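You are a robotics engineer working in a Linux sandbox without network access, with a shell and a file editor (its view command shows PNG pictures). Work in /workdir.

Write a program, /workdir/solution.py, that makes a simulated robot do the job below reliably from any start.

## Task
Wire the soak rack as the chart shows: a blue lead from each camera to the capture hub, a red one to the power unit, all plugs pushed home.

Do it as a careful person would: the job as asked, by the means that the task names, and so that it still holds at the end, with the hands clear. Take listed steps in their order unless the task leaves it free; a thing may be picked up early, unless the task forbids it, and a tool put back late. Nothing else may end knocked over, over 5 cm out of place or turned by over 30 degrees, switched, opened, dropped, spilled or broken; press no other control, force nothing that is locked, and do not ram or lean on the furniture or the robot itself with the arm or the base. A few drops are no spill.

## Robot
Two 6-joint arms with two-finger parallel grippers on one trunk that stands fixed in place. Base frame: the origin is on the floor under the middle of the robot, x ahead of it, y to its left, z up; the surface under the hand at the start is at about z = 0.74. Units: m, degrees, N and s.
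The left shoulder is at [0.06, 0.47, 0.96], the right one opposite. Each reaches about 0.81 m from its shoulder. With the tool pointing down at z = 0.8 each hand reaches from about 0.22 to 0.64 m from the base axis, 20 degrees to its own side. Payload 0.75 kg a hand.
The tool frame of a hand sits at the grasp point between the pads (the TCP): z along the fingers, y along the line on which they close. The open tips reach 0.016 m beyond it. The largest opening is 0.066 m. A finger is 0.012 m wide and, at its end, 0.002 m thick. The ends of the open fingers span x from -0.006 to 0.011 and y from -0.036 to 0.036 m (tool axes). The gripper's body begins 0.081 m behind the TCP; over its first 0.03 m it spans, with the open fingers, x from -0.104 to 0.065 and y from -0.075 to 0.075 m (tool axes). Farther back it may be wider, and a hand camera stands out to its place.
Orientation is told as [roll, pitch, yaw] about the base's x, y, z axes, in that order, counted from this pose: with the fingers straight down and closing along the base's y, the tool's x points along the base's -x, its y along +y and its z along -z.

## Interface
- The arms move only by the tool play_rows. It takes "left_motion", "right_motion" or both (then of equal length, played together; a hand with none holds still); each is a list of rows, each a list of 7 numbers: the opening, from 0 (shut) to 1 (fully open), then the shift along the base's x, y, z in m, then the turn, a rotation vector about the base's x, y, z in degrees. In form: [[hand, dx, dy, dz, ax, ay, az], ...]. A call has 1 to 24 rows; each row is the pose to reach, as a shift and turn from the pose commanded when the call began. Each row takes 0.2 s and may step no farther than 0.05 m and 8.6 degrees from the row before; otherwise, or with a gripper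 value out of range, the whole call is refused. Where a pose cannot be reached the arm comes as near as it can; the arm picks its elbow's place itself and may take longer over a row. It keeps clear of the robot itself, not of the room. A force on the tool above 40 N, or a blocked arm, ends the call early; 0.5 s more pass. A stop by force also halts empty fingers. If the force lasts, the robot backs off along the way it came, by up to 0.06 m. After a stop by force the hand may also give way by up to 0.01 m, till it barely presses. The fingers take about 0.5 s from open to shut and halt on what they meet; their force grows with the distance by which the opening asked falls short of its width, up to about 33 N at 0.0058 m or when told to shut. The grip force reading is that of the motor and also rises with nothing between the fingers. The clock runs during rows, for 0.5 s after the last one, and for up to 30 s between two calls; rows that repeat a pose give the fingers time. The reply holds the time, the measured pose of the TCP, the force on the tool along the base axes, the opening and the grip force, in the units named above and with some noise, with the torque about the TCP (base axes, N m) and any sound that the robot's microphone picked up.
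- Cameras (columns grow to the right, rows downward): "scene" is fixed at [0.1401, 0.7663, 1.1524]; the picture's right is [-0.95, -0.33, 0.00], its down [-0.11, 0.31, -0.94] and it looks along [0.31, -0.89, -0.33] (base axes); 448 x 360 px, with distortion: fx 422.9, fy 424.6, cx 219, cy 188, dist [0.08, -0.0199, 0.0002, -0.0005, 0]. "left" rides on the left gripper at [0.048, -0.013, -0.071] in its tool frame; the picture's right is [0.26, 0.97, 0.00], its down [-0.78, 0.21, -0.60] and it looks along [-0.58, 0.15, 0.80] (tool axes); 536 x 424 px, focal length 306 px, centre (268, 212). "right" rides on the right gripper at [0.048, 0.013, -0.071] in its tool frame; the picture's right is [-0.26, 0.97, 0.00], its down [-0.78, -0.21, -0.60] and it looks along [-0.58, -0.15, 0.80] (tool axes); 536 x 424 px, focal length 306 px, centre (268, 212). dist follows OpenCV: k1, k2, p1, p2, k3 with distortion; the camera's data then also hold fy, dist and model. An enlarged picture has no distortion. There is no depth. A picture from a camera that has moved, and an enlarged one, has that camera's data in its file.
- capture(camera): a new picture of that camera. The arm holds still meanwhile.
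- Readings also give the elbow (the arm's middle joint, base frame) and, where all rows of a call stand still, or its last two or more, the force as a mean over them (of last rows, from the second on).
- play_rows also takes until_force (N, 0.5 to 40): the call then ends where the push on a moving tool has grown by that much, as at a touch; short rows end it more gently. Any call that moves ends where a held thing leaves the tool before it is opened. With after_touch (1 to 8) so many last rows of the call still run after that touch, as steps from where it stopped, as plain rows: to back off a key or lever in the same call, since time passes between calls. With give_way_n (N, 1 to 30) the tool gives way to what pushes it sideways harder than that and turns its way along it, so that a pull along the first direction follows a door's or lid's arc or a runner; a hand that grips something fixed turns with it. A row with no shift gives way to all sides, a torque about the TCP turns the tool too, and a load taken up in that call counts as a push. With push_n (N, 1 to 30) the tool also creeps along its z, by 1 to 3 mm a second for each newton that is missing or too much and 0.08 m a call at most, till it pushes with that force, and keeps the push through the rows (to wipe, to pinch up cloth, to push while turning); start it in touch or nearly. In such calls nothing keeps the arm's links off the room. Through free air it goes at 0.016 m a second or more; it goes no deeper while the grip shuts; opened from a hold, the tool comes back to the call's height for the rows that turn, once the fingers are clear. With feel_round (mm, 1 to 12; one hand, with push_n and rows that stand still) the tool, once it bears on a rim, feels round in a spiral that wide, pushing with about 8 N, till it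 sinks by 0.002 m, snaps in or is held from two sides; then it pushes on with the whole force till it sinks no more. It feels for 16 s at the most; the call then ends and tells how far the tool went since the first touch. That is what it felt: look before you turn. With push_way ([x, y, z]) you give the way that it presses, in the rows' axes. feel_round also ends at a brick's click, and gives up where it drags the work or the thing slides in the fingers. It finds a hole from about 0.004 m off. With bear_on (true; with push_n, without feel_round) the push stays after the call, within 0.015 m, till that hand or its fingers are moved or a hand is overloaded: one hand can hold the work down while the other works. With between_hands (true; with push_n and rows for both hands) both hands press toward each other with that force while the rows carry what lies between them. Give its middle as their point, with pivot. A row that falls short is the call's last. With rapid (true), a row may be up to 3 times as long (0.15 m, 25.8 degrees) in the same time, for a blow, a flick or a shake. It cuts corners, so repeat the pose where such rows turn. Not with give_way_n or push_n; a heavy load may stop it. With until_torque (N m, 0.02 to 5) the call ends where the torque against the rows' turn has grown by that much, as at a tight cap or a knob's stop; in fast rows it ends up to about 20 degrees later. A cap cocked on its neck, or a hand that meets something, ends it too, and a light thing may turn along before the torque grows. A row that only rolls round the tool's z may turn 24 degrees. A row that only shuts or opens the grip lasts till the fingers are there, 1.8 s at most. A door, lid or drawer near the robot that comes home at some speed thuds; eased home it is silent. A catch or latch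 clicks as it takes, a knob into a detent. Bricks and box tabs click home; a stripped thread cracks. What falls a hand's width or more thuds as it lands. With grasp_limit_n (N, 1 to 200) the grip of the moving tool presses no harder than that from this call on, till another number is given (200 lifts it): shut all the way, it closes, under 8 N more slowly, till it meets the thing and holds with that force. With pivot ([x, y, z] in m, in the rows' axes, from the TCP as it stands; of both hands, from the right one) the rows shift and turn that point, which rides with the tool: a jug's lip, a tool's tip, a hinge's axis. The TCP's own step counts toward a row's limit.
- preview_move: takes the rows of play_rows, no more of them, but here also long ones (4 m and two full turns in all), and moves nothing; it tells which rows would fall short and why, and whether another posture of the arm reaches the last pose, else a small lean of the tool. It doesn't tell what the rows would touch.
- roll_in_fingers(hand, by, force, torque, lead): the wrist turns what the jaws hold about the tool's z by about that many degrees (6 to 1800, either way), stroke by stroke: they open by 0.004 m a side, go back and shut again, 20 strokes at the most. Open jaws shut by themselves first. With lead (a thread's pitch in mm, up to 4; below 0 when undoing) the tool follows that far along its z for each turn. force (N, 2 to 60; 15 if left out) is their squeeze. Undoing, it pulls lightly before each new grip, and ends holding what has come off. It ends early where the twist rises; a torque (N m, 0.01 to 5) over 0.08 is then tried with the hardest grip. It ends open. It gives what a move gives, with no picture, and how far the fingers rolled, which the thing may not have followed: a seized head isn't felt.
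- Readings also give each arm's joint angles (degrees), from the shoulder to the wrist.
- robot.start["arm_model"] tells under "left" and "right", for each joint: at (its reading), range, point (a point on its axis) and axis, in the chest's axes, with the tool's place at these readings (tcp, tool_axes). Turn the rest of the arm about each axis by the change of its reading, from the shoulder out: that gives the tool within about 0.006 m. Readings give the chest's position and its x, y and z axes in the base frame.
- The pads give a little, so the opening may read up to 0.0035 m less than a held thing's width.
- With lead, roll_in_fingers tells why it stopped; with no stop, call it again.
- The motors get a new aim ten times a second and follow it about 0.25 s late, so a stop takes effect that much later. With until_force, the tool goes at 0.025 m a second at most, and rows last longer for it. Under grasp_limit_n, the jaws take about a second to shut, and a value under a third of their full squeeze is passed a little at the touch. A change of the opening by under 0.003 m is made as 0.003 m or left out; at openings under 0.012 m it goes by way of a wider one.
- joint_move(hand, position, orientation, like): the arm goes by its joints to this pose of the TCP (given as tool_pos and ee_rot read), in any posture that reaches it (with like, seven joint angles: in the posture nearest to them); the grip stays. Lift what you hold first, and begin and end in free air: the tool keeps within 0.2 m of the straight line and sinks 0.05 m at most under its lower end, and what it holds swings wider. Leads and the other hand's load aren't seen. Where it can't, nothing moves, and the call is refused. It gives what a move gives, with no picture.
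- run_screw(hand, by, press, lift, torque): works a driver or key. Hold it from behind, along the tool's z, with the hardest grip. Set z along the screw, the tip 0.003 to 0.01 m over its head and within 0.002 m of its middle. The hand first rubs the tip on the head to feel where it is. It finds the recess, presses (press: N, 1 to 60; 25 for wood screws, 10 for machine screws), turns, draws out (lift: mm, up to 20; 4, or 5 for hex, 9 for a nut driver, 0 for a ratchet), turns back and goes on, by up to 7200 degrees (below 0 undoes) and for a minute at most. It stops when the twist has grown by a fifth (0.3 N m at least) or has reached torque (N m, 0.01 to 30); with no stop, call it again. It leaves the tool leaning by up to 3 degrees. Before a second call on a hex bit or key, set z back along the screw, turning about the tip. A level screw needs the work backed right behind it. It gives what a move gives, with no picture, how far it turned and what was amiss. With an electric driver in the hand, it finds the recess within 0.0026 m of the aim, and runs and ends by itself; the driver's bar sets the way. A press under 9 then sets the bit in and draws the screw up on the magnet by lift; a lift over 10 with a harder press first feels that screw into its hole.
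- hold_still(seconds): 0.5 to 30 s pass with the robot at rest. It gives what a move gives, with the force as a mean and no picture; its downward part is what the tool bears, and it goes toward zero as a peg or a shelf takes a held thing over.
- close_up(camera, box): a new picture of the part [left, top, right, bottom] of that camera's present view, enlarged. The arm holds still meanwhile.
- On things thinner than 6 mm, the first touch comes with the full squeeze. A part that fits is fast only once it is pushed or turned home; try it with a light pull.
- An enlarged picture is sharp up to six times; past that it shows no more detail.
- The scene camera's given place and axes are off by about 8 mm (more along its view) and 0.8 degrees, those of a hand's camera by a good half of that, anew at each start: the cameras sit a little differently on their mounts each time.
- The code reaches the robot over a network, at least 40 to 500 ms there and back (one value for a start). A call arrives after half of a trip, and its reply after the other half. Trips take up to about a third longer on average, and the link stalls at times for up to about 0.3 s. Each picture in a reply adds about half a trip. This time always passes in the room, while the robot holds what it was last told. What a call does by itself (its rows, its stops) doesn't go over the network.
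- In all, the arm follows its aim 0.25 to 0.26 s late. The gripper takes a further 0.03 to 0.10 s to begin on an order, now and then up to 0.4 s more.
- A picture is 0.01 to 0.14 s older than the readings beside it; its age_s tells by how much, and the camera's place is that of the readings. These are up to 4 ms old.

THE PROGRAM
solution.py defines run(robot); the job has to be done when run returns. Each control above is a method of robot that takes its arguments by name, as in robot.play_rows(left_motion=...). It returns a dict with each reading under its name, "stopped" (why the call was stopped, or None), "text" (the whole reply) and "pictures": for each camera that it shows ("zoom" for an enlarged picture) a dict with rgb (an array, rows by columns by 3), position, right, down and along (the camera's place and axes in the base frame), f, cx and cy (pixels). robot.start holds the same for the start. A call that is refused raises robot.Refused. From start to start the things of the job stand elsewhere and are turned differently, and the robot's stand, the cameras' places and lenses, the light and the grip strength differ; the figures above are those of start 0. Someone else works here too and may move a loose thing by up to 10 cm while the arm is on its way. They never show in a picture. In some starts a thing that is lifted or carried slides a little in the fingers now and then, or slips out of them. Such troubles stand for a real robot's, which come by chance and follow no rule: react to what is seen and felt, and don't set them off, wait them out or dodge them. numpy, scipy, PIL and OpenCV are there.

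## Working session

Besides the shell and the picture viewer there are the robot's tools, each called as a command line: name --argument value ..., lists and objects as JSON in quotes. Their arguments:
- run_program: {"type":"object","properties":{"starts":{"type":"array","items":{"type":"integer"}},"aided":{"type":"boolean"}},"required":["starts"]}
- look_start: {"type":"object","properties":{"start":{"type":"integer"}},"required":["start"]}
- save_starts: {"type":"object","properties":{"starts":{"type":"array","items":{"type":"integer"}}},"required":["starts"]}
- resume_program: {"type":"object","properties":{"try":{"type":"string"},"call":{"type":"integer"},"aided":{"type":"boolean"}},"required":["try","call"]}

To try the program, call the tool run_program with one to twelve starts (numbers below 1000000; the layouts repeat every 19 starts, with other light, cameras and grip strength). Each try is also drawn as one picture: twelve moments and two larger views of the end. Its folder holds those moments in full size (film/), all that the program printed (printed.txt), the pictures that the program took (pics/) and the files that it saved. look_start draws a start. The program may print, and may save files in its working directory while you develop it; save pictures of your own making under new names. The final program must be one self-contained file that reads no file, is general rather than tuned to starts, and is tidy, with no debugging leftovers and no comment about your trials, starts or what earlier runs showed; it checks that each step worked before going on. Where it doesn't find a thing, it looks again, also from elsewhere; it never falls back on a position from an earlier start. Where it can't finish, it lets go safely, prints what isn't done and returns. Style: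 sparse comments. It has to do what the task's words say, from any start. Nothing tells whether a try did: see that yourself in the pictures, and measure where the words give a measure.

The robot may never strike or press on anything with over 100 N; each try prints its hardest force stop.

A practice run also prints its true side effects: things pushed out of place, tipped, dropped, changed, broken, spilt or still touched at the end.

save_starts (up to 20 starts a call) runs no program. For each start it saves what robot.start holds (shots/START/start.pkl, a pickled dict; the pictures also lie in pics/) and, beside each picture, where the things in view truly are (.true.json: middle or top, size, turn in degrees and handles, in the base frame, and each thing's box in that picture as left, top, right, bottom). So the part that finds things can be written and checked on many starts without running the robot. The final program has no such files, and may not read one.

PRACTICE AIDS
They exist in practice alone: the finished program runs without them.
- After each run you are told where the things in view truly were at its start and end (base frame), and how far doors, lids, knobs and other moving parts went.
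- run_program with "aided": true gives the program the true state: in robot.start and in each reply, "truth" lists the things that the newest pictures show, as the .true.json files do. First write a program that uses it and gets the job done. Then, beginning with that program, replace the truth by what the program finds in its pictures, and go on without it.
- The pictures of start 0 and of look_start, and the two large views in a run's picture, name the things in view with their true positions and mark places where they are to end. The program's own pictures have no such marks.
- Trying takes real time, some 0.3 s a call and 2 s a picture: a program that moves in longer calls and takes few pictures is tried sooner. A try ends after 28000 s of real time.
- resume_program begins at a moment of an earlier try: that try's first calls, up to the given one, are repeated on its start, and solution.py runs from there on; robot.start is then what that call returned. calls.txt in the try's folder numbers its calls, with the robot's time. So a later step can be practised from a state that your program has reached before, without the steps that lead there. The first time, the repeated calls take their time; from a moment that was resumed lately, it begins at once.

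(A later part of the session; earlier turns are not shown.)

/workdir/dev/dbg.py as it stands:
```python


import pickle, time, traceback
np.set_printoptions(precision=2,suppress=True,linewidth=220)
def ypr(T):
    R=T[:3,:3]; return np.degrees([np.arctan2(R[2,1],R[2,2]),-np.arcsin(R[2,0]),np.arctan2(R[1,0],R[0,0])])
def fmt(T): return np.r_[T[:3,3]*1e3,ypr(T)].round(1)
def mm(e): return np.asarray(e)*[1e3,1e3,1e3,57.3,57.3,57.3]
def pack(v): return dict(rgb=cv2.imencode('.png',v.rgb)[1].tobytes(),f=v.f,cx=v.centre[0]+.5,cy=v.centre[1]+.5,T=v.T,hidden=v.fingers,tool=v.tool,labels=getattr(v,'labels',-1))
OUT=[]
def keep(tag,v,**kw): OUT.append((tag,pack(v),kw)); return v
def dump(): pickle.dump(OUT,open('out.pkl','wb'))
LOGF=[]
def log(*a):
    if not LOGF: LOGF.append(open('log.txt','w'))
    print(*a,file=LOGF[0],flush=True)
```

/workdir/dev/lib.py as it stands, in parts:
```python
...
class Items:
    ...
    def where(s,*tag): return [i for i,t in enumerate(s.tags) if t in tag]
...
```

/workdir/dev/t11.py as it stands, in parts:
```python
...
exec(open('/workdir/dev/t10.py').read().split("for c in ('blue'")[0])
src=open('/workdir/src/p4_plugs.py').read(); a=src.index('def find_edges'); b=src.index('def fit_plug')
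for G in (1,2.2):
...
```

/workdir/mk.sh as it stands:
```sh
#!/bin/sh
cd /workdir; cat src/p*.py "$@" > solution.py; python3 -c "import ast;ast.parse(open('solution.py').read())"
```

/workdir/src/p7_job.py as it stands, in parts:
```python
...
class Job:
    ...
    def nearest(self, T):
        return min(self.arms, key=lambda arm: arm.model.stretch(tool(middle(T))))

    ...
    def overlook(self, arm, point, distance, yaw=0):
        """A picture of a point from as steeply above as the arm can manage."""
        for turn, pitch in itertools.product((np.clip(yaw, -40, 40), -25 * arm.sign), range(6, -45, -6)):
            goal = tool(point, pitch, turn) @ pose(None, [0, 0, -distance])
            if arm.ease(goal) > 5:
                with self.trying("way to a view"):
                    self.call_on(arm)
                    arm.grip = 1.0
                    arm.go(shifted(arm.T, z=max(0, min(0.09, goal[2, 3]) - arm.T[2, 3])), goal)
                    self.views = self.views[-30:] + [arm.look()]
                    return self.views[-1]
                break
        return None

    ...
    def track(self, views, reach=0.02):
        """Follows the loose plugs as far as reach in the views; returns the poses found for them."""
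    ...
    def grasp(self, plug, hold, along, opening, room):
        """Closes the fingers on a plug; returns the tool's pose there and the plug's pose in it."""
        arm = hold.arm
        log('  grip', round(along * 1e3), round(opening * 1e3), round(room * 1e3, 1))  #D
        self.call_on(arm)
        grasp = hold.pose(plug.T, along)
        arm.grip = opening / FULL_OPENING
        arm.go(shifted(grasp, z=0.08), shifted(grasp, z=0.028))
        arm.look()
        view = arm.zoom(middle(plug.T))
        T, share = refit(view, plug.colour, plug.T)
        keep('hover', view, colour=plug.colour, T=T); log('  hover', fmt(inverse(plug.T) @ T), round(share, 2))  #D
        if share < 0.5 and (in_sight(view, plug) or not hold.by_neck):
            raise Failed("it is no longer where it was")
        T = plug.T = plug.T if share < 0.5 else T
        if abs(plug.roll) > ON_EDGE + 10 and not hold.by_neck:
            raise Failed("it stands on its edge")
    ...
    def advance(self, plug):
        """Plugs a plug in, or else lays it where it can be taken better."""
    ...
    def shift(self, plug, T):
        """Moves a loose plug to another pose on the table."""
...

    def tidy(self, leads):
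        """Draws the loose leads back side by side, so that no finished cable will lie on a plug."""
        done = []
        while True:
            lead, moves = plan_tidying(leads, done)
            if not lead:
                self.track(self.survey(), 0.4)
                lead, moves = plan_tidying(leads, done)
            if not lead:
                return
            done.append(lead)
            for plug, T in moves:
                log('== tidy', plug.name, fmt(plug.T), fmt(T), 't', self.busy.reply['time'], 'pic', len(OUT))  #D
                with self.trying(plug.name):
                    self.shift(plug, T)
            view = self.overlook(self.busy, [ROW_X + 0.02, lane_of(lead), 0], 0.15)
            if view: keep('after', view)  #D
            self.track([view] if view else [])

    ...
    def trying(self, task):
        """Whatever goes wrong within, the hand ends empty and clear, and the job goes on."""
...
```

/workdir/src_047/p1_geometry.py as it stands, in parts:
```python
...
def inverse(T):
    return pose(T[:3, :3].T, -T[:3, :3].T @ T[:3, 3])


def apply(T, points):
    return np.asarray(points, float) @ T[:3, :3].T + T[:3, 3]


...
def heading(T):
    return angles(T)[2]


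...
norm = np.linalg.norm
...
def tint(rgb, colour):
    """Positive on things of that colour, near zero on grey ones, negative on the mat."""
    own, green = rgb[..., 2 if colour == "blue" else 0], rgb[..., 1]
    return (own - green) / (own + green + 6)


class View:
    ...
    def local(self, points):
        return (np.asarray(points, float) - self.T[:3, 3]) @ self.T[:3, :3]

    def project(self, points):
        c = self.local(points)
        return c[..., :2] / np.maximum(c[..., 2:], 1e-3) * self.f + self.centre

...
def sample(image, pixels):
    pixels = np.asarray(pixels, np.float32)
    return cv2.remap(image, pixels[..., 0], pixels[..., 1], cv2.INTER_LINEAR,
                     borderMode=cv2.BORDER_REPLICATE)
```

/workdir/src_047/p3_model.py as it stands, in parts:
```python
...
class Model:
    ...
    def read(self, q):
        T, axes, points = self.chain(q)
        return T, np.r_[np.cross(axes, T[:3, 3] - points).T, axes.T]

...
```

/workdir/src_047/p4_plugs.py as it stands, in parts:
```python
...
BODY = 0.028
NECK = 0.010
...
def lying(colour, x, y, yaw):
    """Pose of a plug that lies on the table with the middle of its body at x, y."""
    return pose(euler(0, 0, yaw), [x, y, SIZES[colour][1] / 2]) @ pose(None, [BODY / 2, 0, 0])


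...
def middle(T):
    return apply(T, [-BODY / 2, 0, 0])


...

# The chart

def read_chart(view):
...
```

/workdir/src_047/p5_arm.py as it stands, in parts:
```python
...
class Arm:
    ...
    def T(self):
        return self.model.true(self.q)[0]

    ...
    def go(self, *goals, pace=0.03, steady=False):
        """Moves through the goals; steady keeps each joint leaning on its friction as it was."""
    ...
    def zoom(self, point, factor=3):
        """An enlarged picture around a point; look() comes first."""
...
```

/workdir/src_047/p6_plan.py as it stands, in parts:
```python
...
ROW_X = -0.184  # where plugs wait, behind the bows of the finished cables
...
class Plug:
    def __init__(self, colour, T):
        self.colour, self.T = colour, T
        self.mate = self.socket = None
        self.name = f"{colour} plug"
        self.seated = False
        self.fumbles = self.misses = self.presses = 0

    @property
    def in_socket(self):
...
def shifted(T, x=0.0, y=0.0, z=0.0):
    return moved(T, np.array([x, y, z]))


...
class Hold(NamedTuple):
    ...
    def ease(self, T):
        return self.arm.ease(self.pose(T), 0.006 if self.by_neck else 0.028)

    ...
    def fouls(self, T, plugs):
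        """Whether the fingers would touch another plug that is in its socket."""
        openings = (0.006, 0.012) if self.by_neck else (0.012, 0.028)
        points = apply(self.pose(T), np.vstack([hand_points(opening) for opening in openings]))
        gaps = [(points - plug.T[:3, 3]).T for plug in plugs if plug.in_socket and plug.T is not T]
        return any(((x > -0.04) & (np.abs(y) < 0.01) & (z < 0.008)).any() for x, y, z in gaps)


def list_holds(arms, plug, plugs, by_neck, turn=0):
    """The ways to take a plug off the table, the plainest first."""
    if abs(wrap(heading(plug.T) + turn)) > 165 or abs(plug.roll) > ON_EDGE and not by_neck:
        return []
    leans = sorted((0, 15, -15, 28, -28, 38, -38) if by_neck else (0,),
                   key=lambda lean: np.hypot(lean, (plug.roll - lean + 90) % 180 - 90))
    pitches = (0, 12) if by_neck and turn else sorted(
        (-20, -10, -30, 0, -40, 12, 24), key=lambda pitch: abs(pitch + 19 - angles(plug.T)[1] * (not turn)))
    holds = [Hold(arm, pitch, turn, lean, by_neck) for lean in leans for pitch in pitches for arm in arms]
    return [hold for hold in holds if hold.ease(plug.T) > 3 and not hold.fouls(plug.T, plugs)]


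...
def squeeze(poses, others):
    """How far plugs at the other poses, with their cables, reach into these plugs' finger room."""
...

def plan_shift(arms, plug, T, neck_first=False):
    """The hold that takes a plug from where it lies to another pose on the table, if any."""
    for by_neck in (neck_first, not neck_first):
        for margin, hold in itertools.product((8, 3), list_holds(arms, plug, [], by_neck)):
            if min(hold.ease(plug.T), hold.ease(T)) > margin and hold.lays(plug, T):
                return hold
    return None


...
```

```bash
cd /workdir; python3 - <<'E'
import re
def sub(f,a,b):
    s=open(f).read(); assert s.count(a)==1,(f,a,s.count(a)); open(f,'w').write(s.replace(a,b))
sub('src/p4_plugs.py','''# The chart
''','''# Cables

def follow_cable(view, colour, T):
    """Points, a millimetre apart, along the start of a loose plug's cable."""
    mask = (tint(view.smooth, colour) > 0.09).astype(np.float32)
    core = cv2.GaussianBlur(mask, (0, 0), 0.0012 * view.f / max(0.1, view.local(T[:3, 3])[2]))
    paths = apply(T, [[[-BODY - NECK, y / 2000, 0]] for y in range(-4, 5)]) * [1, 1, 0] + [0, 0, 0.004]
    yaws, costs = np.full(len(paths), np.radians(heading(T))), np.zeros(len(paths))
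    turns = np.radians(np.arange(-24, 25, 2))
    for _ in range(11):
        paths, yaws = np.repeat(paths, len(turns), 0), np.add.outer(yaws, turns).ravel()
        ways = np.c_[np.cos(yaws), np.sin(yaws), 0 * yaws]
        pieces = paths[:, -1:] - 0.001 * np.arange(1, 11)[:, None] * ways[:, None]
        px = view.project(pieces)
        misfit = np.where(((px > 0) & (px < view.size)).all(2), np.abs(sample(core, px) - 0.88), 0.1)
        costs = np.add.outer(costs, 4 * turns ** 2).ravel() + misfit.mean(1)
        order = np.argsort(costs)
        _, firsts = np.unique(np.round(np.c_[pieces[:, -1] * 2000, yaws * 30])[order], axis=0, return_index=True)
        best = order[np.sort(firsts)[:150]]
        paths, yaws, costs = np.hstack([paths, pieces])[best], yaws[best], costs[best]
    px = view.project(paths[0])
    on_cable = ((px > 0) & (px < view.size)).all(1) & (sample(core, px[None])[0] > 0.5)
    return paths[0, :np.argmin([*on_cable, False])]


def unevenness(view, colour, points):
    """How much the shading changes along a piece of cable, as it does where another lies on it."""
    way = points[-1] - points[0]
    asides = np.outer(np.linspace(-0.0012, 0.0012, 5), np.cross(way / norm(way), [0, 0, 1]))
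    lines = cv2.resize(points, (3, 4 * len(points))) + asides[:, None]
    light = np.log(sample(view.smooth, view.project(lines))[..., 2 if colour == "blue" else 0] + 10)
    return np.abs(np.diff(cv2.GaussianBlur(light, (0, 0), 1.5, sigmaY=0.1))).sum()


def lies_on(view, upper, lower):
    """Whether the cable of one loose plug lies on that of another where they first cross."""
    paths = [follow_cable(view, plug.colour, plug.T) for plug in (upper, lower)]
    gaps = norm(paths[0][:, None] - paths[1], axis=2)
    if min(gaps.shape) < 10 or gaps.min() > 0.0015:
        return False
    crossing = np.unravel_index(np.argmin(gaps + 2e-5 * np.arange(len(paths[1]))), gaps.shape)
    reach = min((gaps.min(0) < 0.003).sum() // 2 + 2, 12)
    above, below = (unevenness(view, plug.colour, path[max(0, k - reach):k + reach + 1])
                    for plug, path, k in zip((upper, lower), paths, crossing))
    log('  crossing', upper.name, crossing, round(below / above, 2))  #D
    return below > 1.3 * above


# The chart
''')
sub('src/p6_plan.py','''def plan_shift(''','''def place_across(plug, other, plugs):
    """The freest place for a plug on the far side of another one."""
    side = -np.sign(apply(inverse(other.T), middle(plug.T))[1])
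    rest = [third.T for third in plugs if third is not plug and not third.in_socket]
    y = apply(other.T, [-BODY, 0, 0])[1]
    places = [lying(plug.colour, ROW_X + ahead, y + side * aside, 0)
              for ahead in (0, 0.02) for aside in (0.035, 0.029, 0.023)]
    return min(places, key=lambda T: round(squeeze([T], rest) + squeeze(rest, [T]), 1))


def plan_shift(''')
sub('src/p6_plan.py','''        self.fumbles = self.misses = self.presses = 0
''','''        self.fumbles = self.misses = self.presses = 0
        self.cleared = []  # the plugs whose cables have been taken off its own
''')
sub('src/p6_plan.py','''    return [hold for hold in holds if hold.ease(plug.T) > 3 and not hold.fouls(plug.T, plugs)]
''','''    holds = [hold for hold in holds if hold.ease(plug.T) > 3 and not hold.fouls(plug.T, plugs)]
    return holds[plug.fumbles // 2:] + holds[:plug.fumbles // 2]
''')
sub('src/p7_job.py','''        for turn, pitch in itertools.product((np.clip(yaw, -40, 40), -25 * arm.sign), range(6, -45, -6)):
''','''        pitches = (*range(6, -45, -6), 12, 18, 24)
        for turn, pitch in itertools.product((np.clip(yaw, -40, 40), -25 * arm.sign), pitches):
''')
sub('src/p7_job.py','''        arm.go(shifted(grasp, z=0.08), shifted(grasp, z=0.028))
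''','''        height = max((0.08, 0.06, 0.04), key=lambda z: arm.ease(shifted(grasp, z=z)) > 0)
        arm.go(shifted(grasp, z=height), shifted(grasp, z=0.028))
''')
sub('src/p7_job.py','''    def tidy(self, leads):
''','''    def uncover(self, plug):
        """Takes any loose cable off a plug's own cable, which would lift it and drag its plug along."""
        near = [other for other in self.plugs if other not in (plug, plug.mate, *plug.cleared)
                and not other.in_socket and norm(middle(other.T) - middle(plug.T)) < 0.1]
        behind = apply(plug.T, [-0.1, 0, 0]) * [1, 1, 0]
        if plug.in_socket or not near or not self.overlook(self.nearest(plug.T), behind, 0.12):
            if near and not plug.in_socket: log('  unseen behind')  #D
            return
        self.track(self.views[-1:])
        view = self.busy.zoom(apply(plug.T, [-0.09, 0, 0]), 2)
        keep('wide', self.views[-1]); keep('behind', view, me=self.plugs.index(plug), plugs=[(q.colour, q.T) for q in self.plugs])  #D
        for other in near:
            if lies_on(view, other, plug):
                plug.cleared.append(other)
                log('== uncover', other.name, fmt(other.T), fmt(place_across(other, plug, self.plugs)), 't', self.busy.reply['time'], 'pic', len(OUT))  #D
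                with self.trying(other.name):
                    self.shift(other, place_across(other, plug, self.plugs))
                if self.overlook(self.nearest(plug.T), behind, 0.12): keep('wide2', self.views[-1])  #D

    def tidy(self, leads):
''')
sub('src/p7_job.py','''            with self.trying(plug.name):
                self.advance(plug)
''','''            with self.trying(plug.name):
                self.uncover(plug)
                self.advance(plug)
''')
E
cd dev; cat > t73.py <<'E'
from lib import *
n=0
for run in sys.argv[1:]:
  it=Items(run)
  for i in it.where('behind'):
    t,v,kw=it[i]; P=[Plug(*p) for p in kw['plugs']]; me=P[kw['me']]
    for k,o in enumerate(P):
        if k//2!=kw['me']//2 and norm(o.T[:3,3]-me.T[:3,3])<0.1 and lies_on(v,o,me): print(run,i,k)
E
sed -i "s/^def log(\*a):/def log(*a):/" dbg.py; OMP_NUM_THREADS=1 python3 t73.py 049_start23 049_start27 049_start20; cat log.txt; rm log.txt
```

```text
049_start23 14 3
049_start27 21 13
049_start27 26 9
049_start20 36 6
  crossing blue plug (np.int64(49), np.int64(54)) 0.38
  crossing blue plug (np.int64(51), np.int64(45)) 2.58
  crossing red plug (np.int64(45), np.int64(60)) 2.41
  crossing red plug (np.int64(59), np.int64(46)) 0.51
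  crossing red plug (np.int64(28), np.int64(98)) 5.41
  crossing blue plug (np.int64(72), np.int64(109)) 0.25
  crossing blue plug (np.int64(109), np.int64(72)) 6.53
```

```bash
cd /workdir; ./mk.sh dev/dbg.py; cp -r src src_050
```

```text
(no output)
```

run_program --starts '[289,308,327,279,298,317,293,312,287,306,291,286]'

```text
start 289: the program ran to its end; ended at 1911 s after 1219 calls; force stops 1, the hardest at 40 N; side effects: none; picture: runs/050_start289/film.png
truly, at the start (base frame, m): data lead middle [0.365, 0.395, 0.744]; data plug middle [0.476, 0.441, 0.745], turned -81.0 degrees; data plug middle [0.477, 0.392, 0.745], turned -77.0 degrees; data lead middle [0.353, 0.372, 0.743]; data plug middle [0.467, 0.347, 0.745], turned -112.0 degrees; data plug middle [0.447, 0.304, 0.745], turned -114.0 degrees; data lead middle [0.308, 0.222, 0.743]; data plug middle [0.423, 0.242, 0.745], turned -91.0 degrees; data plug middle [0.42, 0.196, 0.745], turned -93.0 degrees; data lead middle [0.329, 0.162, 0.743]; data plug middle [0.444, 0.152, 0.745], turned -105.0 degrees; data plug middle [0.432, 0.106, 0.745], turned -108.0 degrees; power lead middle [0.371, 0.03, 0.742]; power plug middle [0.482, 0.065, 0.746], turned -85.0 degrees; power plug middle [0.487, 0.017, 0.746], turned -85.0 degrees; power lead middle [0.302, -0.019, 0.745]
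truly, at the end (base frame, m): data lead middle [0.42, 0.249, 0.757]; data plug middle [0.519, 0.212, 0.772], turned -90.0 degrees; data plug middle [0.519, 0.313, 0.772], turned -90.0 degrees; data lead middle [0.424, 0.263, 0.757]; data plug middle [0.519, 0.381, 0.772], turned -90.0 degrees; data plug middle [0.519, 0.142, 0.772], turned -90.0 degrees; data lead middle [0.434, 0.209, 0.756]; data plug middle [0.519, 0.347, 0.772], turned -90.0 degrees; data plug middle [0.519, 0.072, 0.772], turned -90.0 degrees; data lead middle [0.436, 0.144, 0.755]; data plug middle [0.519, 0.279, 0.772], turned -90.0 degrees; power lead middle [0.435, 0.042, 0.754]; power plug middle [0.519, 0.178, 0.772], turned -90.0 degrees; power plug middle [0.519, -0.099, 0.772], turned -90.0 degrees; power lead middle [0.449, -0.03, 0.761]; power plug middle [0.519, 0.108, 0.772], turned 91.0 degrees
All the plugs are home.

start 308: the program ran to its end; ended at 2216 s after 1301 calls; force stops 0; side effects: none; picture: runs/050_start308/film.png
truly, at the start (base frame, m): data lead middle [0.365, 0.395, 0.744]; data plug middle [0.477, 0.441, 0.745], turned -81.0 degrees; data plug middle [0.477, 0.392, 0.745], turned -77.0 degrees; data lead middle [0.354, 0.372, 0.743]; data plug middle [0.467, 0.347, 0.745], turned -112.0 degrees; data plug middle [0.448, 0.304, 0.745], turned -114.0 degrees; data lead middle [0.308, 0.222, 0.743]; data plug middle [0.424, 0.242, 0.745], turned -91.0 degrees; data plug middle [0.42, 0.196, 0.745], turned -93.0 degrees; data lead middle [0.329, 0.162, 0.743]; data plug middle [0.444, 0.152, 0.745], turned -105.0 degrees; data plug middle [0.432, 0.106, 0.745], turned -108.0 degrees; power lead middle [0.371, 0.03, 0.742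]; power plug middle [0.482, 0.065, 0.746], turned -85.0 degrees; power plug middle [0.487, 0.017, 0.746], turned -85.0 degrees; power lead middle [0.302, -0.019, 0.745]
truly, at the end (base frame, m): data lead middle [0.421, 0.249, 0.757]; data plug middle [0.519, 0.212, 0.772], turned -90.0 degrees; data plug middle [0.519, 0.313, 0.772], turned -90.0 degrees; data lead middle [0.424, 0.263, 0.755]; data plug middle [0.519, 0.381, 0.771], turned -90.0 degrees; data plug middle [0.519, 0.142, 0.772], turned -90.0 degrees; data lead middle [0.434, 0.209, 0.756]; data plug middle [0.519, 0.347, 0.772], turned -90.0 degrees; data plug middle [0.519, 0.072, 0.772], turned -90.0 degrees; data lead middle [0.436, 0.143, 0.756]; data plug middle [0.519, 0.279, 0.772], turned -90.0 degrees; data plug middle [0.519, 0.002, 0.772], turned -90.0 degrees; power lead middle [0.434, 0.043, 0.755]; power plug middle [0.519, 0.178, 0.772], turned -90.0 degrees; power plug middle [0.519, -0.099, 0.772], turned -91.0 degrees; power lead middle [0.44, -0.032, 0.759]
All the plugs are home.

start 327: the program ran to its end; ended at 1902 s after 1255 calls; force stops 1, the hardest at 40 N; side effects: none; picture: runs/050_start327/film.png
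truly, at the start (base frame, m): data lead middle [0.365, 0.395, 0.744]; data plug middle [0.477, 0.441, 0.745], turned -81.0 degrees; data plug middle [0.477, 0.392, 0.745], turned -77.0 degrees; data lead middle [0.354, 0.372, 0.743]; data plug middle [0.467, 0.347, 0.745], turned -112.0 degrees; data plug middle [0.448, 0.304, 0.745], turned -114.0 degrees; data lead middle [0.308, 0.222, 0.743]; data plug middle [0.424, 0.242, 0.745], turned -91.0 degrees; data plug middle [0.42, 0.196, 0.745], turned -93.0 degrees; data lead middle [0.329, 0.162, 0.743]; data plug middle [0.444, 0.152, 0.745], turned -105.0 degrees; data plug middle [0.432, 0.106, 0.745], turned -108.0 degrees; power lead middle [0.371, 0.03, 0.742]; power plug middle [0.482, 0.065, 0.746], turned -85.0 degrees; power plug middle [0.487, 0.017, 0.746], turned -85.0 degrees; power lead middle [0.302, -0.019, 0.745]
truly, at the end (base frame, m): data lead middle [0.409, 0.261, 0.755]; data plug middle [0.519, 0.313, 0.772], turned -90.0 degrees; data plug middle [0.519, 0.212, 0.772], turned -90.0 degrees; data lead middle [0.424, 0.262, 0.756]; data plug middle [0.519, 0.381, 0.772], turned -90.0 degrees; data plug middle [0.519, 0.142, 0.772], turned -90.0 degrees; data lead middle [0.433, 0.209, 0.757]; data plug middle [0.519, 0.347, 0.772], turned -90.0 degrees; data plug middle [0.519, 0.072, 0.772], turned -90.0 degrees; data lead middle [0.436, 0.143, 0.756]; data plug middle [0.519, 0.279, 0.772], turned -90.0 degrees; data plug middle [0.519, 0.002, 0.772], turned -90.0 degrees; power lead middle [0.434, 0.042, 0.754]; power plug middle [0.519, 0.178, 0.772], turned -90.0 degrees; power plug middle [0.519, -0.099, 0.772], turned -90.0 degrees; power lead middle [0.439, -0.032, 0.759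]
Trouble with the blue plug: the left arm stopped in row 1 (left hand): the force on the tool passed its limit at 40 N (the readings are from after the stop); the commanded pose is now the measured one
Trouble with the blue plug for camera A: the left arm fell short
All the plugs are home.

start 279: the program ran to its end; ended at 1617 s after 1064 calls; force stops 2, the hardest at 40 N; side effects: none; picture: runs/050_start279/film.png
truly, at the start (base frame, m): data lead middle [0.336, 0.365, 0.742]; data plug middle [0.449, 0.388, 0.745], turned -87.0 degrees; data plug middle [0.451, 0.34, 0.745], turned -93.0 degrees; data lead middle [0.363, 0.289, 0.742]; data plug middle [0.474, 0.26, 0.745], turned -115.0 degrees; data plug middle [0.456, 0.216, 0.745], turned -117.0 degrees; data lead middle [0.273, 0.048, 0.742]; data plug middle [0.382, 0.089, 0.745], turned -82.0 degrees; data plug middle [0.389, 0.041, 0.745], turned -82.0 degrees; data lead middle [0.349, 0.026, 0.743]; data plug middle [0.461, 0.044, 0.745], turned -92.0 degrees; data plug middle [0.46, -0.004, 0.745], turned -92.0 degrees; power lead middle [0.364, -0.051, 0.742]; power plug middle [0.48, -0.042, 0.746], turned -98.0 degrees; power plug middle [0.474, -0.09, 0.746], turned -98.0 degrees; power lead middle [0.355, -0.125, 0.742]
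truly, at the end (base frame, m): data lead middle [0.408, 0.159, 0.756]; data plug middle [0.519, 0.213, 0.772], turned -90.0 degrees; data plug middle [0.519, 0.112, 0.772], turned -90.0 degrees; data lead middle [0.424, 0.161, 0.756]; data plug middle [0.519, 0.281, 0.772], turned -90.0 degrees; data plug middle [0.519, 0.042, 0.772], turned -90.0 degrees; data lead middle [0.435, 0.112, 0.756]; data plug middle [0.519, 0.247, 0.772], turned -90.0 degrees; data plug middle [0.519, -0.028, 0.772], turned -90.0 degrees; data lead middle [0.435, 0.042, 0.753]; data plug middle [0.519, 0.179, 0.772], turned -90.0 degrees; power lead middle [0.435, -0.064, 0.755]; power plug middle [0.519, 0.078, 0.772], turned -90.0 degrees; power lead middle [0.449, -0.13, 0.763]; power plug middle [0.519, 0.008, 0.772], turned 90.0 degrees; power plug middle [0.519, -0.267, 0.772], turned 90.0 degrees
All the plugs are home.

start 298: the program ran to its end; ended at 2006 s after 1147 calls; force stops 3, the hardest at 40 N; side effects: none; picture: runs/050_start298/film.png
truly, at the start (base frame, m): data lead middle [0.336, 0.365, 0.742]; data plug middle [0.449, 0.388, 0.745], turned -87.0 degrees; data plug middle [0.451, 0.34, 0.745], turned -93.0 degrees; data lead middle [0.363, 0.289, 0.742]; data plug middle [0.474, 0.26, 0.745], turned -115.0 degrees; data plug middle [0.456, 0.217, 0.745], turned -117.0 degrees; data lead middle [0.273, 0.048, 0.742]; data plug middle [0.382, 0.089, 0.745], turned -82.0 degrees; data plug middle [0.389, 0.041, 0.745], turned -82.0 degrees; data lead middle [0.349, 0.026, 0.743]; data plug middle [0.461, 0.044, 0.745], turned -92.0 degrees; data plug middle [0.46, -0.004, 0.745], turned -92.0 degrees; power lead middle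 [0.364, -0.05, 0.742]; power plug middle [0.48, -0.042, 0.746], turned -98.0 degrees; power plug middle [0.474, -0.089, 0.746], turned -98.0 degrees; power lead middle [0.355, -0.125, 0.742]
truly, at the end (base frame, m): data lead middle [0.408, 0.159, 0.756]; data plug middle [0.519, 0.213, 0.772], turned -90.0 degrees; data plug middle [0.519, 0.112, 0.772], turned -90.0 degrees; data lead middle [0.424, 0.162, 0.756]; data plug middle [0.519, 0.281, 0.772], turned -90.0 degrees; data plug middle [0.519, 0.042, 0.772], turned -90.0 degrees; data lead middle [0.435, 0.112, 0.756]; data plug middle [0.519, 0.247, 0.772], turned -90.0 degrees; data plug middle [0.519, -0.028, 0.772], turned -90.0 degrees; data lead middle [0.435, 0.042, 0.753]; data plug middle [0.519, 0.179, 0.772], turned -90.0 degrees; data plug middle [0.519, -0.098, 0.772], turned -90.0 degrees; power lead middle [0.436, -0.064, 0.755]; power plug middle [0.519, 0.078, 0.772], turned -90.0 degrees; power plug middle [0.519, -0.199, 0.772], turned -90.0 degrees; power lead middle [0.434, -0.13, 0.758]
All the plugs are home.

start 317: the program ran to its end; ended at 2231 s after 1261 calls; force stops 0; side effects: none; picture: runs/050_start317/film.png
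truly, at the start (base frame, m): data lead middle [0.336, 0.365, 0.742]; data plug middle [0.449, 0.388, 0.745], turned -87.0 degrees; data plug middle [0.451, 0.34, 0.745], turned -93.0 degrees; data lead middle [0.363, 0.289, 0.742]; data plug middle [0.474, 0.26, 0.745], turned -115.0 degrees; data plug middle [0.456, 0.217, 0.745], turned -117.0 degrees; data lead middle [0.273, 0.048, 0.742]; data plug middle [0.382, 0.089, 0.745], turned -82.0 degrees; data plug middle [0.389, 0.041, 0.745], turned -82.0 degrees; data lead middle [0.349, 0.026, 0.743]; data plug middle [0.461, 0.044, 0.745], turned -92.0 degrees; data plug middle [0.46, -0.004, 0.745], turned -92.0 degrees; power lead middle [0.364, -0.05, 0.742]; power plug middle [0.48, -0.042, 0.746], turned -98.0 degrees; power plug middle [0.474, -0.089, 0.746], turned -98.0 degrees; power lead middle [0.355, -0.125, 0.742]
truly, at the end (base frame, m): data lead middle [0.408, 0.159, 0.756]; data plug middle [0.519, 0.213, 0.772], turned -90.0 degrees; data plug middle [0.519, 0.112, 0.772], turned -90.0 degrees; data lead middle [0.424, 0.162, 0.756]; data plug middle [0.519, 0.281, 0.772], turned -90.0 degrees; data plug middle [0.519, 0.042, 0.772], turned -90.0 degrees; data lead middle [0.438, 0.114, 0.755]; data plug middle [0.519, 0.247, 0.772], turned -90.0 degrees; data plug middle [0.519, -0.028, 0.772], turned -90.0 degrees; data lead middle [0.44, 0.047, 0.756]; data plug middle [0.519, 0.179, 0.772], turned -90.0 degrees; data plug middle [0.519, -0.098, 0.772], turned -90.0 degrees; power lead middle [0.459, -0.064, 0.761]; power plug middle [0.519, 0.078, 0.772], turned 85.0 degrees; power plug middle [0.519, -0.199, 0.772], turned -91.0 degrees; power lead middle [0.434, -0.129, 0.755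]
Trouble with the blue plug for camera C: the fingers came down on something
All the plugs are home.

start 293: the program ran to its end; ended at 2390 s after 1598 calls; force stops 1, the hardest at 40 N; side effects: none; picture: runs/050_start293/film.png
truly, at the start (base frame, m): data lead middle [0.338, 0.394, 0.742]; data plug middle [0.453, 0.372, 0.745], turned -113.0 degrees; data plug middle [0.434, 0.328, 0.745], turned -113.0 degrees; data lead middle [0.36, 0.221, 0.742]; data plug middle [0.469, 0.261, 0.745], turned -82.0 degrees; data plug middle [0.476, 0.213, 0.745], turned -82.0 degrees; data lead middle [0.355, 0.148, 0.742]; data plug middle [0.47, 0.167, 0.745], turned -93.0 degrees; data plug middle [0.468, 0.119, 0.745], turned -93.0 degrees; data lead middle [0.321, 0.075, 0.742]; data plug middle [0.437, 0.08, 0.745], turned -99.0 degrees; data plug middle [0.429, 0.033, 0.745], turned -99.0 degrees; power lead middle [0.353, -0.101, 0.742]; power plug middle [0.451, -0.038, 0.746], turned -73.0 degrees; power plug middle [0.468, -0.082, 0.746], turned -70.0 degrees; power lead middle [0.342, -0.121, 0.745]
truly, at the end (base frame, m): data lead middle [0.408, 0.159, 0.756]; data plug middle [0.519, 0.213, 0.772], turned -90.0 degrees; data plug middle [0.519, 0.112, 0.772], turned -90.0 degrees; data lead middle [0.424, 0.163, 0.755]; data plug middle [0.519, 0.281, 0.772], turned -90.0 degrees; data plug middle [0.519, 0.042, 0.772], turned -90.0 degrees; data lead middle [0.436, 0.114, 0.756]; data plug middle [0.519, 0.247, 0.772], turned -90.0 degrees; data plug middle [0.519, -0.028, 0.772], turned -90.0 degrees; data lead middle [0.436, 0.043, 0.755]; data plug middle [0.519, 0.179, 0.772], turned -90.0 degrees;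 data plug middle [0.519, -0.098, 0.772], turned -90.0 degrees; power lead middle [0.435, -0.06, 0.753]; power plug middle [0.519, 0.078, 0.772], turned -89.0 degrees; power lead middle [0.434, -0.129, 0.755]; power plug middle [0.519, 0.008, 0.772], turned -90.0 degrees
Trouble with the red plug for camera D: the fingers closed to 2 mm
Trouble with the red plug for camera D: it could not be made out in the fingers
All the plugs are home.

start 312: the program ran to its end; ended at 1916 s after 1239 calls; force stops 1, the hardest at 40 N; side effects: none; picture: runs/050_start312/film.png
truly, at the start (base frame, m): data lead middle [0.338, 0.394, 0.742]; data plug middle [0.453, 0.372, 0.745], turned -113.0 degrees; data plug middle [0.434, 0.328, 0.745], turned -113.0 degrees; data lead middle [0.36, 0.221, 0.742]; data plug middle [0.469, 0.261, 0.745], turned -82.0 degrees; data plug middle [0.476, 0.213, 0.745], turned -82.0 degrees; data lead middle [0.355, 0.148, 0.742]; data plug middle [0.47, 0.167, 0.745], turned -93.0 degrees; data plug middle [0.468, 0.119, 0.745], turned -93.0 degrees; data lead middle [0.321, 0.075, 0.742]; data plug middle [0.437, 0.08, 0.745], turned -99.0 degrees; data plug middle [0.429, 0.033, 0.745], turned -99.0 degrees; power lead middle [0.353, -0.101, 0.742]; power plug middle [0.451, -0.038, 0.746], turned -73.0 degrees; power plug middle [0.468, -0.082, 0.746], turned -70.0 degrees; power lead middle [0.342, -0.121, 0.745]
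truly, at the end (base frame, m): data lead middle [0.408, 0.159, 0.756]; data plug middle [0.519, 0.213, 0.772], turned -90.0 degrees; data plug middle [0.519, 0.112, 0.772], turned -90.0 degrees; data lead middle [0.424, 0.163, 0.755]; data plug middle [0.519, 0.281, 0.772], turned -90.0 degrees; data plug middle [0.519, 0.042, 0.772], turned -90.0 degrees; data lead middle [0.436, 0.113, 0.756]; data plug middle [0.519, 0.247, 0.772], turned -90.0 degrees; data plug middle [0.519, -0.028, 0.772], turned -90.0 degrees; data lead middle [0.437, 0.042, 0.754]; data plug middle [0.519, 0.179, 0.772], turned -90.0 degrees; data plug middle [0.519, -0.098, 0.772], turned -90.0 degrees; power lead middle [0.436, -0.061, 0.752]; power plug middle [0.519, 0.078, 0.772], turned -90.0 degrees; power lead middle [0.434, -0.13, 0.756]; power plug middle [0.519, 0.008, 0.772], turned -90.0 degrees
All the plugs are home.

start 287: the program ran to its end; ended at 1773 s after 1118 calls; force stops 1, the hardest at 40 N; side effects: none; picture: runs/050_start287/film.png
truly, at the start (base frame, m): data lead middle [0.354, 0.384, 0.742]; data plug middle [0.456, 0.44, 0.745], turned -73.0 degrees; data plug middle [0.47, 0.394, 0.745], turned -73.0 degrees; data lead middle [0.277, 0.203, 0.742]; data plug middle [0.389, 0.235, 0.745], turned -85.0 degrees; data plug middle [0.392, 0.19, 0.746], turned -87.0 degrees; data lead middle [0.364, 0.226, 0.743]; data plug middle [0.474, 0.252, 0.745], turned -83.0 degrees; data plug middle [0.48, 0.204, 0.745], turned -83.0 degrees; data lead middle [0.35, 0.159, 0.743]; data plug middle [0.467, 0.154, 0.745], turned -105.0 degrees; data plug middle [0.455, 0.107, 0.745], turned -105.0 degrees; power lead middle [0.349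, 0.067, 0.742]; power plug middle [0.465, 0.056, 0.746], turned -108.0 degrees; power plug middle [0.451, 0.01, 0.746], turned -108.0 degrees; power lead middle [0.363, -0.023, 0.742]
truly, at the end (base frame, m): data lead middle [0.408, 0.259, 0.756]; data plug middle [0.519, 0.313, 0.772], turned -90.0 degrees; data plug middle [0.519, 0.212, 0.772], turned -90.0 degrees; data lead middle [0.433, 0.209, 0.756]; data plug middle [0.519, 0.347, 0.772], turned -90.0 degrees; data plug middle [0.519, 0.072, 0.772], turned -90.0 degrees; data lead middle [0.424, 0.264, 0.755]; data plug middle [0.519, 0.381, 0.772], turned -90.0 degrees; data plug middle [0.519, 0.142, 0.772], turned -90.0 degrees; data lead middle [0.435, 0.143, 0.756]; data plug middle [0.519, 0.279, 0.772], turned -90.0 degrees; data plug middle [0.519, 0.002, 0.772], turned -90.0 degrees; power lead middle [0.434, 0.039, 0.754]; power plug middle [0.519, 0.178, 0.772], turned -90.0 degrees; power plug middle [0.519, -0.099, 0.772], turned -90.0 degrees; power lead middle [0.434, -0.031, 0.755]
All the plugs are home.

start 306: the program ran to its end; ended at 1838 s after 1050 calls; force stops 1, the hardest at 40 N; side effects: none; picture: runs/050_start306/film.png
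truly, at the start (base frame, m): data lead middle [0.354, 0.384, 0.742]; data plug middle [0.456, 0.44, 0.745], turned -73.0 degrees; data plug middle [0.47, 0.394, 0.745], turned -73.0 degrees; data lead middle [0.277, 0.203, 0.742]; data plug middle [0.389, 0.235, 0.745], turned -85.0 degrees; data plug middle [0.392, 0.19, 0.746], turned -87.0 degrees; data lead middle [0.364, 0.226, 0.743]; data plug middle [0.474, 0.252, 0.745], turned -83.0 degrees; data plug middle [0.48, 0.204, 0.745], turned -83.0 degrees; data lead middle [0.351, 0.159, 0.743]; data plug middle [0.467, 0.154, 0.745], turned -105.0 degrees; data plug middle [0.455, 0.107, 0.745], turned -105.0 degrees; power lead middle [0.349, 0.067, 0.742]; power plug middle [0.465, 0.056, 0.746], turned -108.0 degrees; power plug middle [0.451, 0.01, 0.746], turned -108.0 degrees; power lead middle [0.363, -0.023, 0.742]
truly, at the end (base frame, m): data lead middle [0.408, 0.259, 0.756]; data plug middle [0.519, 0.313, 0.772], turned -90.0 degrees; data plug middle [0.519, 0.212, 0.772], turned -90.0 degrees; data lead middle [0.433, 0.21, 0.756]; data plug middle [0.519, 0.347, 0.772], turned -90.0 degrees; data plug middle [0.519, 0.072, 0.772], turned -90.0 degrees; data lead middle [0.424, 0.264, 0.756]; data plug middle [0.519, 0.381, 0.772], turned -90.0 degrees; data plug middle [0.519, 0.142, 0.772], turned -90.0 degrees; data lead middle [0.435, 0.143, 0.756]; data plug middle [0.519, 0.279, 0.772], turned -90.0 degrees; data plug middle [0.519, 0.002, 0.772], turned -90.0 degrees; power lead middle [0.434, 0.04, 0.754]; power plug middle [0.519, 0.178, 0.772], turned -90.0 degrees; power plug middle [0.519, -0.099, 0.772], turned -90.0 degrees; power lead middle [0.434, -0.032, 0.755]
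All the plugs are home.

start 291: the program ran to its end; ended at 1889 s after 1076 calls; force stops 0; side effects: none; picture: runs/050_start291/film.png
truly, at the start (base frame, m): data lead middle [0.388, 0.276, 0.744]; data plug middle [0.493, 0.328, 0.745], turned -74.0 degrees; data plug middle [0.504, 0.281, 0.745], turned -76.0 degrees; data lead middle [0.359, 0.248, 0.742]; data plug middle [0.47, 0.212, 0.745], turned -117.0 degrees; data plug middle [0.445, 0.171, 0.745], turned -115.0 degrees; data lead middle [0.297, 0.057, 0.743]; data plug middle [0.4, 0.113, 0.745], turned -73.0 degrees; data plug middle [0.412, 0.066, 0.745], turned -71.0 degrees; data lead middle [0.367, 0.025, 0.744]; data plug middle [0.484, 0.047, 0.745], turned -91.0 degrees; data plug middle [0.478, 0.0, 0.745], turned -96.0 degrees; power lead middle [0.36, -0.046, 0.745]; power plug middle [0.473, -0.067, 0.746], turned -112.0 degrees; power plug middle [0.457, -0.112, 0.746], turned -113.0 degrees; power lead middle [0.273, -0.163, 0.742]
truly, at the end (base frame, m): data lead middle [0.408, 0.109, 0.756]; data plug middle [0.519, 0.163, 0.772], turned -90.0 degrees; data plug middle [0.519, 0.062, 0.772], turned -90.0 degrees; data lead middle [0.426, 0.116, 0.757]; data plug middle [0.519, 0.231, 0.772], turned -90.0 degrees; data plug middle [0.519, -0.008, 0.772], turned -90.0 degrees; data lead middle [0.438, 0.059, 0.753]; data plug middle [0.519, 0.197, 0.772], turned -90.0 degrees; data plug middle [0.519, -0.078, 0.772], turned -90.0 degrees; data lead middle [0.452, -0.019, 0.756]; data plug middle [0.519, 0.129, 0.772], turned -90.0 degrees; data plug middle [0.519, -0.148, 0.772], turned -90.0 degrees; power lead middle [0.467, -0.091, 0.763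]; power plug middle [0.519, 0.028, 0.772], turned -89.0 degrees; power plug middle [0.519, -0.249, 0.772], turned -90.0 degrees; power lead middle [0.433, -0.179, 0.756]
All the plugs are home.

start 286: the program ran to its end; ended at 1972 s after 1121 calls; force stops 0; side effects: none; picture: runs/050_start286/film.png
truly, at the start (base frame, m): data lead middle [0.308, 0.276, 0.742]; data plug middle [0.397, 0.351, 0.745], turned -62.0 degrees; data plug middle [0.419, 0.308, 0.745], turned -62.0 degrees; data lead middle [0.307, 0.203, 0.744]; data plug middle [0.42, 0.239, 0.745], turned -80.0 degrees; data plug middle [0.42, 0.194, 0.745], turned -84.0 degrees; data lead middle [0.336, 0.153, 0.743]; data plug middle [0.453, 0.15, 0.745], turned -101.0 degrees; data plug middle [0.44, 0.103, 0.745], turned -104.0 degrees; data lead middle [0.345, 0.025, 0.742]; data plug middle [0.457, 0.055, 0.745], turned -87.0 degrees; data plug middle [0.46, 0.007, 0.745], turned -87.0 degrees; power lead middle [0.307, -0.053, 0.742]; power plug middle [0.422, -0.035, 0.746], turned -93.0 degrees; power plug middle [0.419, -0.083, 0.746], turned -93.0 degrees; power lead middle [0.366, -0.118, 0.742]
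truly, at the end (base frame, m): data lead middle [0.408, 0.159, 0.756]; data plug middle [0.519, 0.213, 0.772], turned -90.0 degrees; data plug middle [0.519, 0.112, 0.772], turned -90.0 degrees; data lead middle [0.424, 0.162, 0.756]; data plug middle [0.519, 0.281, 0.772], turned -90.0 degrees; data plug middle [0.519, 0.042, 0.772], turned -90.0 degrees; data lead middle [0.434, 0.111, 0.756]; data plug middle [0.519, 0.247, 0.772], turned -90.0 degrees; data plug middle [0.519, -0.028, 0.772], turned -90.0 degrees; data lead middle [0.436, 0.043, 0.754]; data plug middle [0.519, 0.179, 0.772], turned -90.0 degrees; data plug middle [0.519, -0.098, 0.772], turned -90.0 degrees; power lead middle [0.434, -0.06, 0.754]; power plug middle [0.519, 0.078, 0.772], turned -90.0 degrees; power plug middle [0.519, -0.199, 0.772], turned -90.0 degrees; power lead middle [0.434, -0.133, 0.756]
All the plugs are home.
```

```bash
cd /workdir/runs; for r in 050_*; do echo "--- $r  unseen $(grep -c 'unseen behind' $r/log.txt) relays $(grep -c '  relay' $r/log.txt)"; grep "crossing\|uncover\|FAILED\|  moved\|STOP" $r/log.txt | cut -c1-170; done
```

```text
--- 050_start279  unseen 0 relays 2
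  crossing blue plug for camera C (np.int64(51), np.int64(29)) 2.21
== uncover blue plug for camera C [-166.   112.9    4.5   -0.5    1.    42.6] [-170.    26.1    5.     0.    -0.     0. ] t 613.6 pic 77
  moved red plug for power unit port 3 [-167.2 -170.7    5.5   -0.1    0.8  -25.6] [-175.3 -188.6    5.5    0.1    0.5  -26.1] 1.0
      STOP stopped in row 5 (right hand): the force on the tool passed its limit at 40 N (the readings are from after the stop); the commanded pose is now the measured on
      STOP stopped in row 5 (left hand): the force on the tool passed its limit at 40 N (the readings are from after the stop); the commanded pose is now the measured one
--- 050_start286  unseen 0 relays 2
  crossing blue plug for camera B (np.int64(100), np.int64(101)) 0.51
  crossing blue plug for camera B (np.int64(52), np.int64(101)) 3.09
== uncover blue plug for camera B [-166.5  207.4    4.5    0.7    0.7    8.2] [-170.    87.2    5.     0.    -0.     0. ] t 1110.6 pic 129
--- 050_start287  unseen 0 relays 1
  crossing blue plug for camera C (np.int64(27), np.int64(25)) 2.21
== uncover blue plug for camera C [-168.    94.3    4.3   -2.7    1.    25.6] [-170.    24.4    5.     0.    -0.     0. ] t 988.7 pic 117
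  moved blue plug for hub port 4 [-166.5   49.8    3.9   -0.4    0.   -19.7] [-183.6   67.7    4.2    1.2   -0.1   29.6] 1.0
  moved red plug for camera D [ -82.  -342.5    5.5    0.     0.6  -15.9] [ -72.1 -364.1    5.8   -0.1    0.   -33.6] 1.0
  moved red plug for power unit port 2 [ -80.3 -390.3    5.5   -0.3    0.5  -18.9] [-117.1 -404.     5.6   -0.1    0.2  -79.2] 1.0
      STOP stopped in row 4 (right hand): the force on the tool passed its limit at 40 N (the readings are from after the stop); the commanded pose is now the measured on
--- 050_start289  unseen 0 relays 2
  moved red plug [-170. -373.    6.    0.   -0.    0.] [-155.6 -343.1    5.7   -0.3    0.3   34.2] 1.0
  crossing red plug for power unit port 1 (np.int64(101), np.int64(70)) 0.57
  moved red plug for camera B [-169.9 -104.7    5.2   -0.2    0.2    3.4] [-162.4 -100.7    5.6    0.3    0.    70.3] 1.0
      STOP stopped in row 5 (left hand): the force on the tool passed its limit at 40 N (the readings are from after the stop); the commanded pose is now the measured one
  crossing blue plug for camera C (np.int64(25), np.int64(24)) 2.03
== uncover blue plug for camera C [-169.4  114.3    4.3   -2.4    1.    29.1] [-170.    42.7    5.     0.    -0.     0. ] t 1091.3 pic 128
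  moved blue plug for hub port 4 [-164.8   68.6    3.9   -0.1   -0.4  -18.4] [-184.5   86.6    4.4    0.1   -0.2   32.7] 1.0
  crossing blue plug for camera A (np.int64(45), np.int64(73)) 2.55
== uncover blue plug for camera A [-168.5  309.1    4.4    1.6    0.9    0.5] [-150.  237.    5.    0.   -0.    0.] t 1396.6 pic 163
  moved blue plug for hub port 3 [-168.3  351.8    4.8   -0.1    0.4    2.1] [-114.   226.7    4.6   -0.5    0.5   98.9] 0.93
--- 050_start291  unseen 0 relays 2
  moved red plug [-170.   -7.    6.    0.   -0.    0.] [-160.4  -26.     5.6    0.5   -0.1  -17.8] 1.0
  moved blue plug [-118.9  176.2    4.4   -2.1    0.4   16.2] [-137.2  173.5    4.6   -0.1    0.7    0. ] 1.0
  moved blue plug for camera C [-169.5  127.9    4.5    0.3    0.2    0.5] [-112.4  151.1    4.6    0.1    1.2   76.3] 0.91
  moved red plug for camera A [-158.7  -30.9    5.3   -0.5    0.7  -32. ] [-154.9  -51.5    5.9    0.1   -0.5  -90.1] 1.0
--- 050_start293  unseen 0 relays 5
  crossing red plug for camera B (np.int64(71), np.int64(100)) 2.22
== uncover red plug for camera B [-168.8 -117.9    5.1    0.1    1.1   -8.6] [-170.     7.6    6.     0.    -0.     0. ] t 587.8 pic 78
  crossing red plug for camera B (np.int64(2), np.int64(57)) 0.87
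      STOP stopped in row 5 (right hand): the force on the tool passed its limit at 40 N (the readings are from after the stop); the commanded pose is now the measured on
  crossing red plug for camera D (np.int64(89), np.int64(52)) 0.37
  moved red plug for camera D [-166.9 -320.3    5.2   -0.2    0.2   -9.8] [-140.7 -257.8    6.1   -0.     0.1  -86. ] 0.84
  FAILED Failed('the fingers closed to 2 mm') 
  moved red plug for camera C [-21.  -51.9   6.    0.   -0.    0. ] [-77.9 -75.8   5.7  -0.1   0.4  77.3] 1.0
  moved red plug for power unit port 2 [-167.1 -360.6    5.6    0.    -0.   -41.1] [-164.8 -342.5    5.7    0.4   -0.4  -62.8] 1.0
  moved red plug for camera D [-128.3 -288.8    5.6    0.7    0.1  -14.6] [-109.3 -252.1    5.4    0.6    0.4  -38.1] 1.0
  FAILED Failed('it could not be made out in the fingers') 
  moved red plug for power unit port 4 [ -21.  -290.9    6.     0.    -0.     0. ] [ -43.4 -284.9    5.7    0.3    0.1  -12.5] 1.0
--- 050_start298  unseen 0 relays 2
  crossing red plug for camera A (np.int64(86), np.int64(87)) 1.26
  crossing blue plug for camera C (np.int64(47), np.int64(29)) 2.35
== uncover blue plug for camera C [-165.   108.     4.4   -1.1    1.2   39.3] [-170.    26.6    5.     0.    -0.     0. ] t 717.3 pic 77
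  moved blue plug for hub port 4 [-165.8   67.     4.4   -2.1    0.4   11.7] [-185.9   77.3    4.5   -0.    -0.4   44.6] 0.99
  moved red plug for power unit port 3 [-166.  -169.9    5.7    0.     0.2  -24.9] [-196.7 -144.6    6.4    0.2   -1.3 -179.1] 0.69
      STOP stopped in row 4 (right hand): the force on the tool passed its limit at 40 N (the readings are from after the stop); the commanded pose is now the measured on
      STOP stopped in row 4 (right hand): the force on the tool passed its limit at 40 N (the readings are from after the stop); the commanded pose is now the measured on
      STOP stopped in row 5 (right hand): the force on the tool passed its limit at 40 N (the readings are from after the stop); the commanded pose is now the measured on
  moved red plug for camera B [-165.  -125.5    5.4    0.     0.2  -21.1] [-171.8 -154.4    5.5   -0.3    0.8   57.1] 1.0
--- 050_start306  unseen 0 relays 1
  crossing blue plug for camera C (np.int64(25), np.int64(25)) 2.7
== uncover blue plug for camera C [-170.   106.9    4.2   -2.     1.1   28.8] [-170.    34.7    5.     0.    -0.     0. ] t 1052.0 pic 113
      STOP stopped in row 4 (right hand): the force on the tool passed its limit at 40 N (the readings are from after the stop); the commanded pose is now the measured on
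  moved red plug for camera D [ -85.1 -342.     5.3    0.     1.2  -17.6] [ -84.2 -361.5    5.5    0.     0.1  -36.8] 1.0
--- 050_start308  unseen 0 relays 2
  moved red plug [-170.  -63.    6.    0.   -0.    0.] [-156.9  -46.3    5.6    0.3    0.1   22.1] 1.0
  moved blue plug [-53.5 301.    3.9  -1.6  -0.3  -1.1] [-82.3 305.6   4.5  -4.6   0.   -4.6] 1.0
  crossing blue plug for camera C (np.int64(26), np.int64(24)) 2.45
== uncover blue plug for camera C [-170.2  116.4    4.2   -2.1    1.1   31.8] [-170.    42.5    5.     0.    -0.     0. ] t 1222.2 pic 141
  crossing blue plug for camera A (np.int64(44), np.int64(73)) 3.83
== uncover blue plug for camera A [-169.4  308.     4.4    1.4    0.8    0.4] [-150.   237.3    5.     0.    -0.     0. ] t 1558.2 pic 176
  moved red plug for power unit port 2 [-165.  -359.8    5.7    0.1    0.5   13.5] [-164.1 -337.5    5.4   -0.3    0.2   29.7] 1.0
  moved blue plug for hub port 3 [-166.8  353.6    4.6   -0.2    0.9    3.8] [-115.1  224.4    4.6   -1.8    0.4   98.7] 0.87
--- 050_start312  unseen 0 relays 3
  crossing red plug for camera B (np.int64(65), np.int64(93)) 2.67
== uncover red plug for camera B [-168.4 -114.9    5.3    0.2    1.    -6.2] [-170.     3.9    6.     0.    -0.     0. ] t 611.2 pic 78
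  moved red plug for power unit port 1 [-159.7  -54.8    5.2   -0.1    0.1   20.9] [-145.5  -69.8    5.5   -0.1    0.6  -42.5] 1.0
      STOP stopped in row 5 (left hand): the force on the tool passed its limit at 40 N (the readings are from after the stop); the commanded pose is now the measured one
  crossing red plug for camera D (np.int64(84), np.int64(53)) 0.25
  moved red plug for camera D [-166.2 -318.4    5.2   -0.     0.4   -8.1] [-141.3 -252.5    5.9    0.     0.1  -85.1] 1.0
--- 050_start317  unseen 0 relays 4
  crossing red plug for camera A (np.int64(81), np.int64(86)) 1.48
== uncover red plug for camera A [-168.2  -31.4    5.5    0.2    0.5   -5.7] [-150.    45.1    6.     0.    -0.     0. ] t 614.8 pic 70
  crossing blue plug for camera C (np.int64(48), np.int64(30)) 2.02
== uncover blue plug for camera C [-164.6  110.4    4.5    0.     0.9   37.6] [-150.    31.8    5.     0.    -0.     0. ] t 730.8 pic 81
  moved blue plug for camera C [-148.3   33.7    4.3   -1.1    0.7    4.7] [-109.5   47.9    4.8    0.8    0.2  -14.2] 0.9
  moved red plug for camera A [-149.2   49.3    5.5   -0.2    0.6   14.1] [-161.5   33.3    5.8    0.     0.   142.1] 0.95
  FAILED Failed('the fingers came down on something') 
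      STOP stopped in row 4 (right hand): the arm was blocked; the commanded pose is now the measured one [-16.4 -86.2  44.5 179.7  22.5 179.4] [3.8, 5.1, 3.9]
  moved blue plug for hub port 4 [-21.  189.1   5.    0.   -0.    0. ] [-102.2   79.8    4.9   -0.     0.1  -49.2] 1.0
--- 050_start327  unseen 0 relays 2
  moved red plug [-170.  -63.    6.    0.   -0.    0.] [-159.3  -44.9    5.6    0.4   -0.    29.2] 1.0
      STOP stopped in row 1 (left hand): the force on the tool passed its limit at 40 N (the readings are from after the stop); the commanded pose is now the measured one
  FAILED Failed('the left arm stopped in row 1 (left hand): the force on the tool passed its limit at 40 N (the readings are from after the stop); the commanded pose is n
  crossing blue plug for camera C (np.int64(25), np.int64(24)) 2.57
== uncover blue plug for camera C [-169.   114.8    4.3   -2.8    0.8   29.5] [-170.    42.9    5.     0.    -0.     0. ] t 1094.2 pic 134
  crossing blue plug for camera A (np.int64(42), np.int64(73)) 3.08
== uncover blue plug for camera A [-168.9  309.7    4.3    1.6    1.     1.1] [-150.   230.2    5.     0.    -0.     0. ] t 1401.1 pic 170
      STOP out of reach, approached as far as the arm can: row 1 (row 1: the arm can't take that pose from this posture; short by 0.0 m and 3.0 degrees)
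  FAILED Failed('the left arm fell short') 
  moved red plug for power unit port 2 [-168.8 -377.9    5.5   -0.4    0.2   10.2] [-168.4 -355.     5.5   -0.2    0.2   27.9] 1.0
  moved blue plug for camera A [-145.8  224.7    4.3    2.6    0.5  -15.6] [-111.7  226.1    4.6    0.7    0.6   60.1] 1.0
  moved blue plug for hub port 3 [-167.7  353.4    4.6   -0.2    0.6    3.3] [-124.1  261.8    5.     0.1    0.4   66.2] 0.85
```

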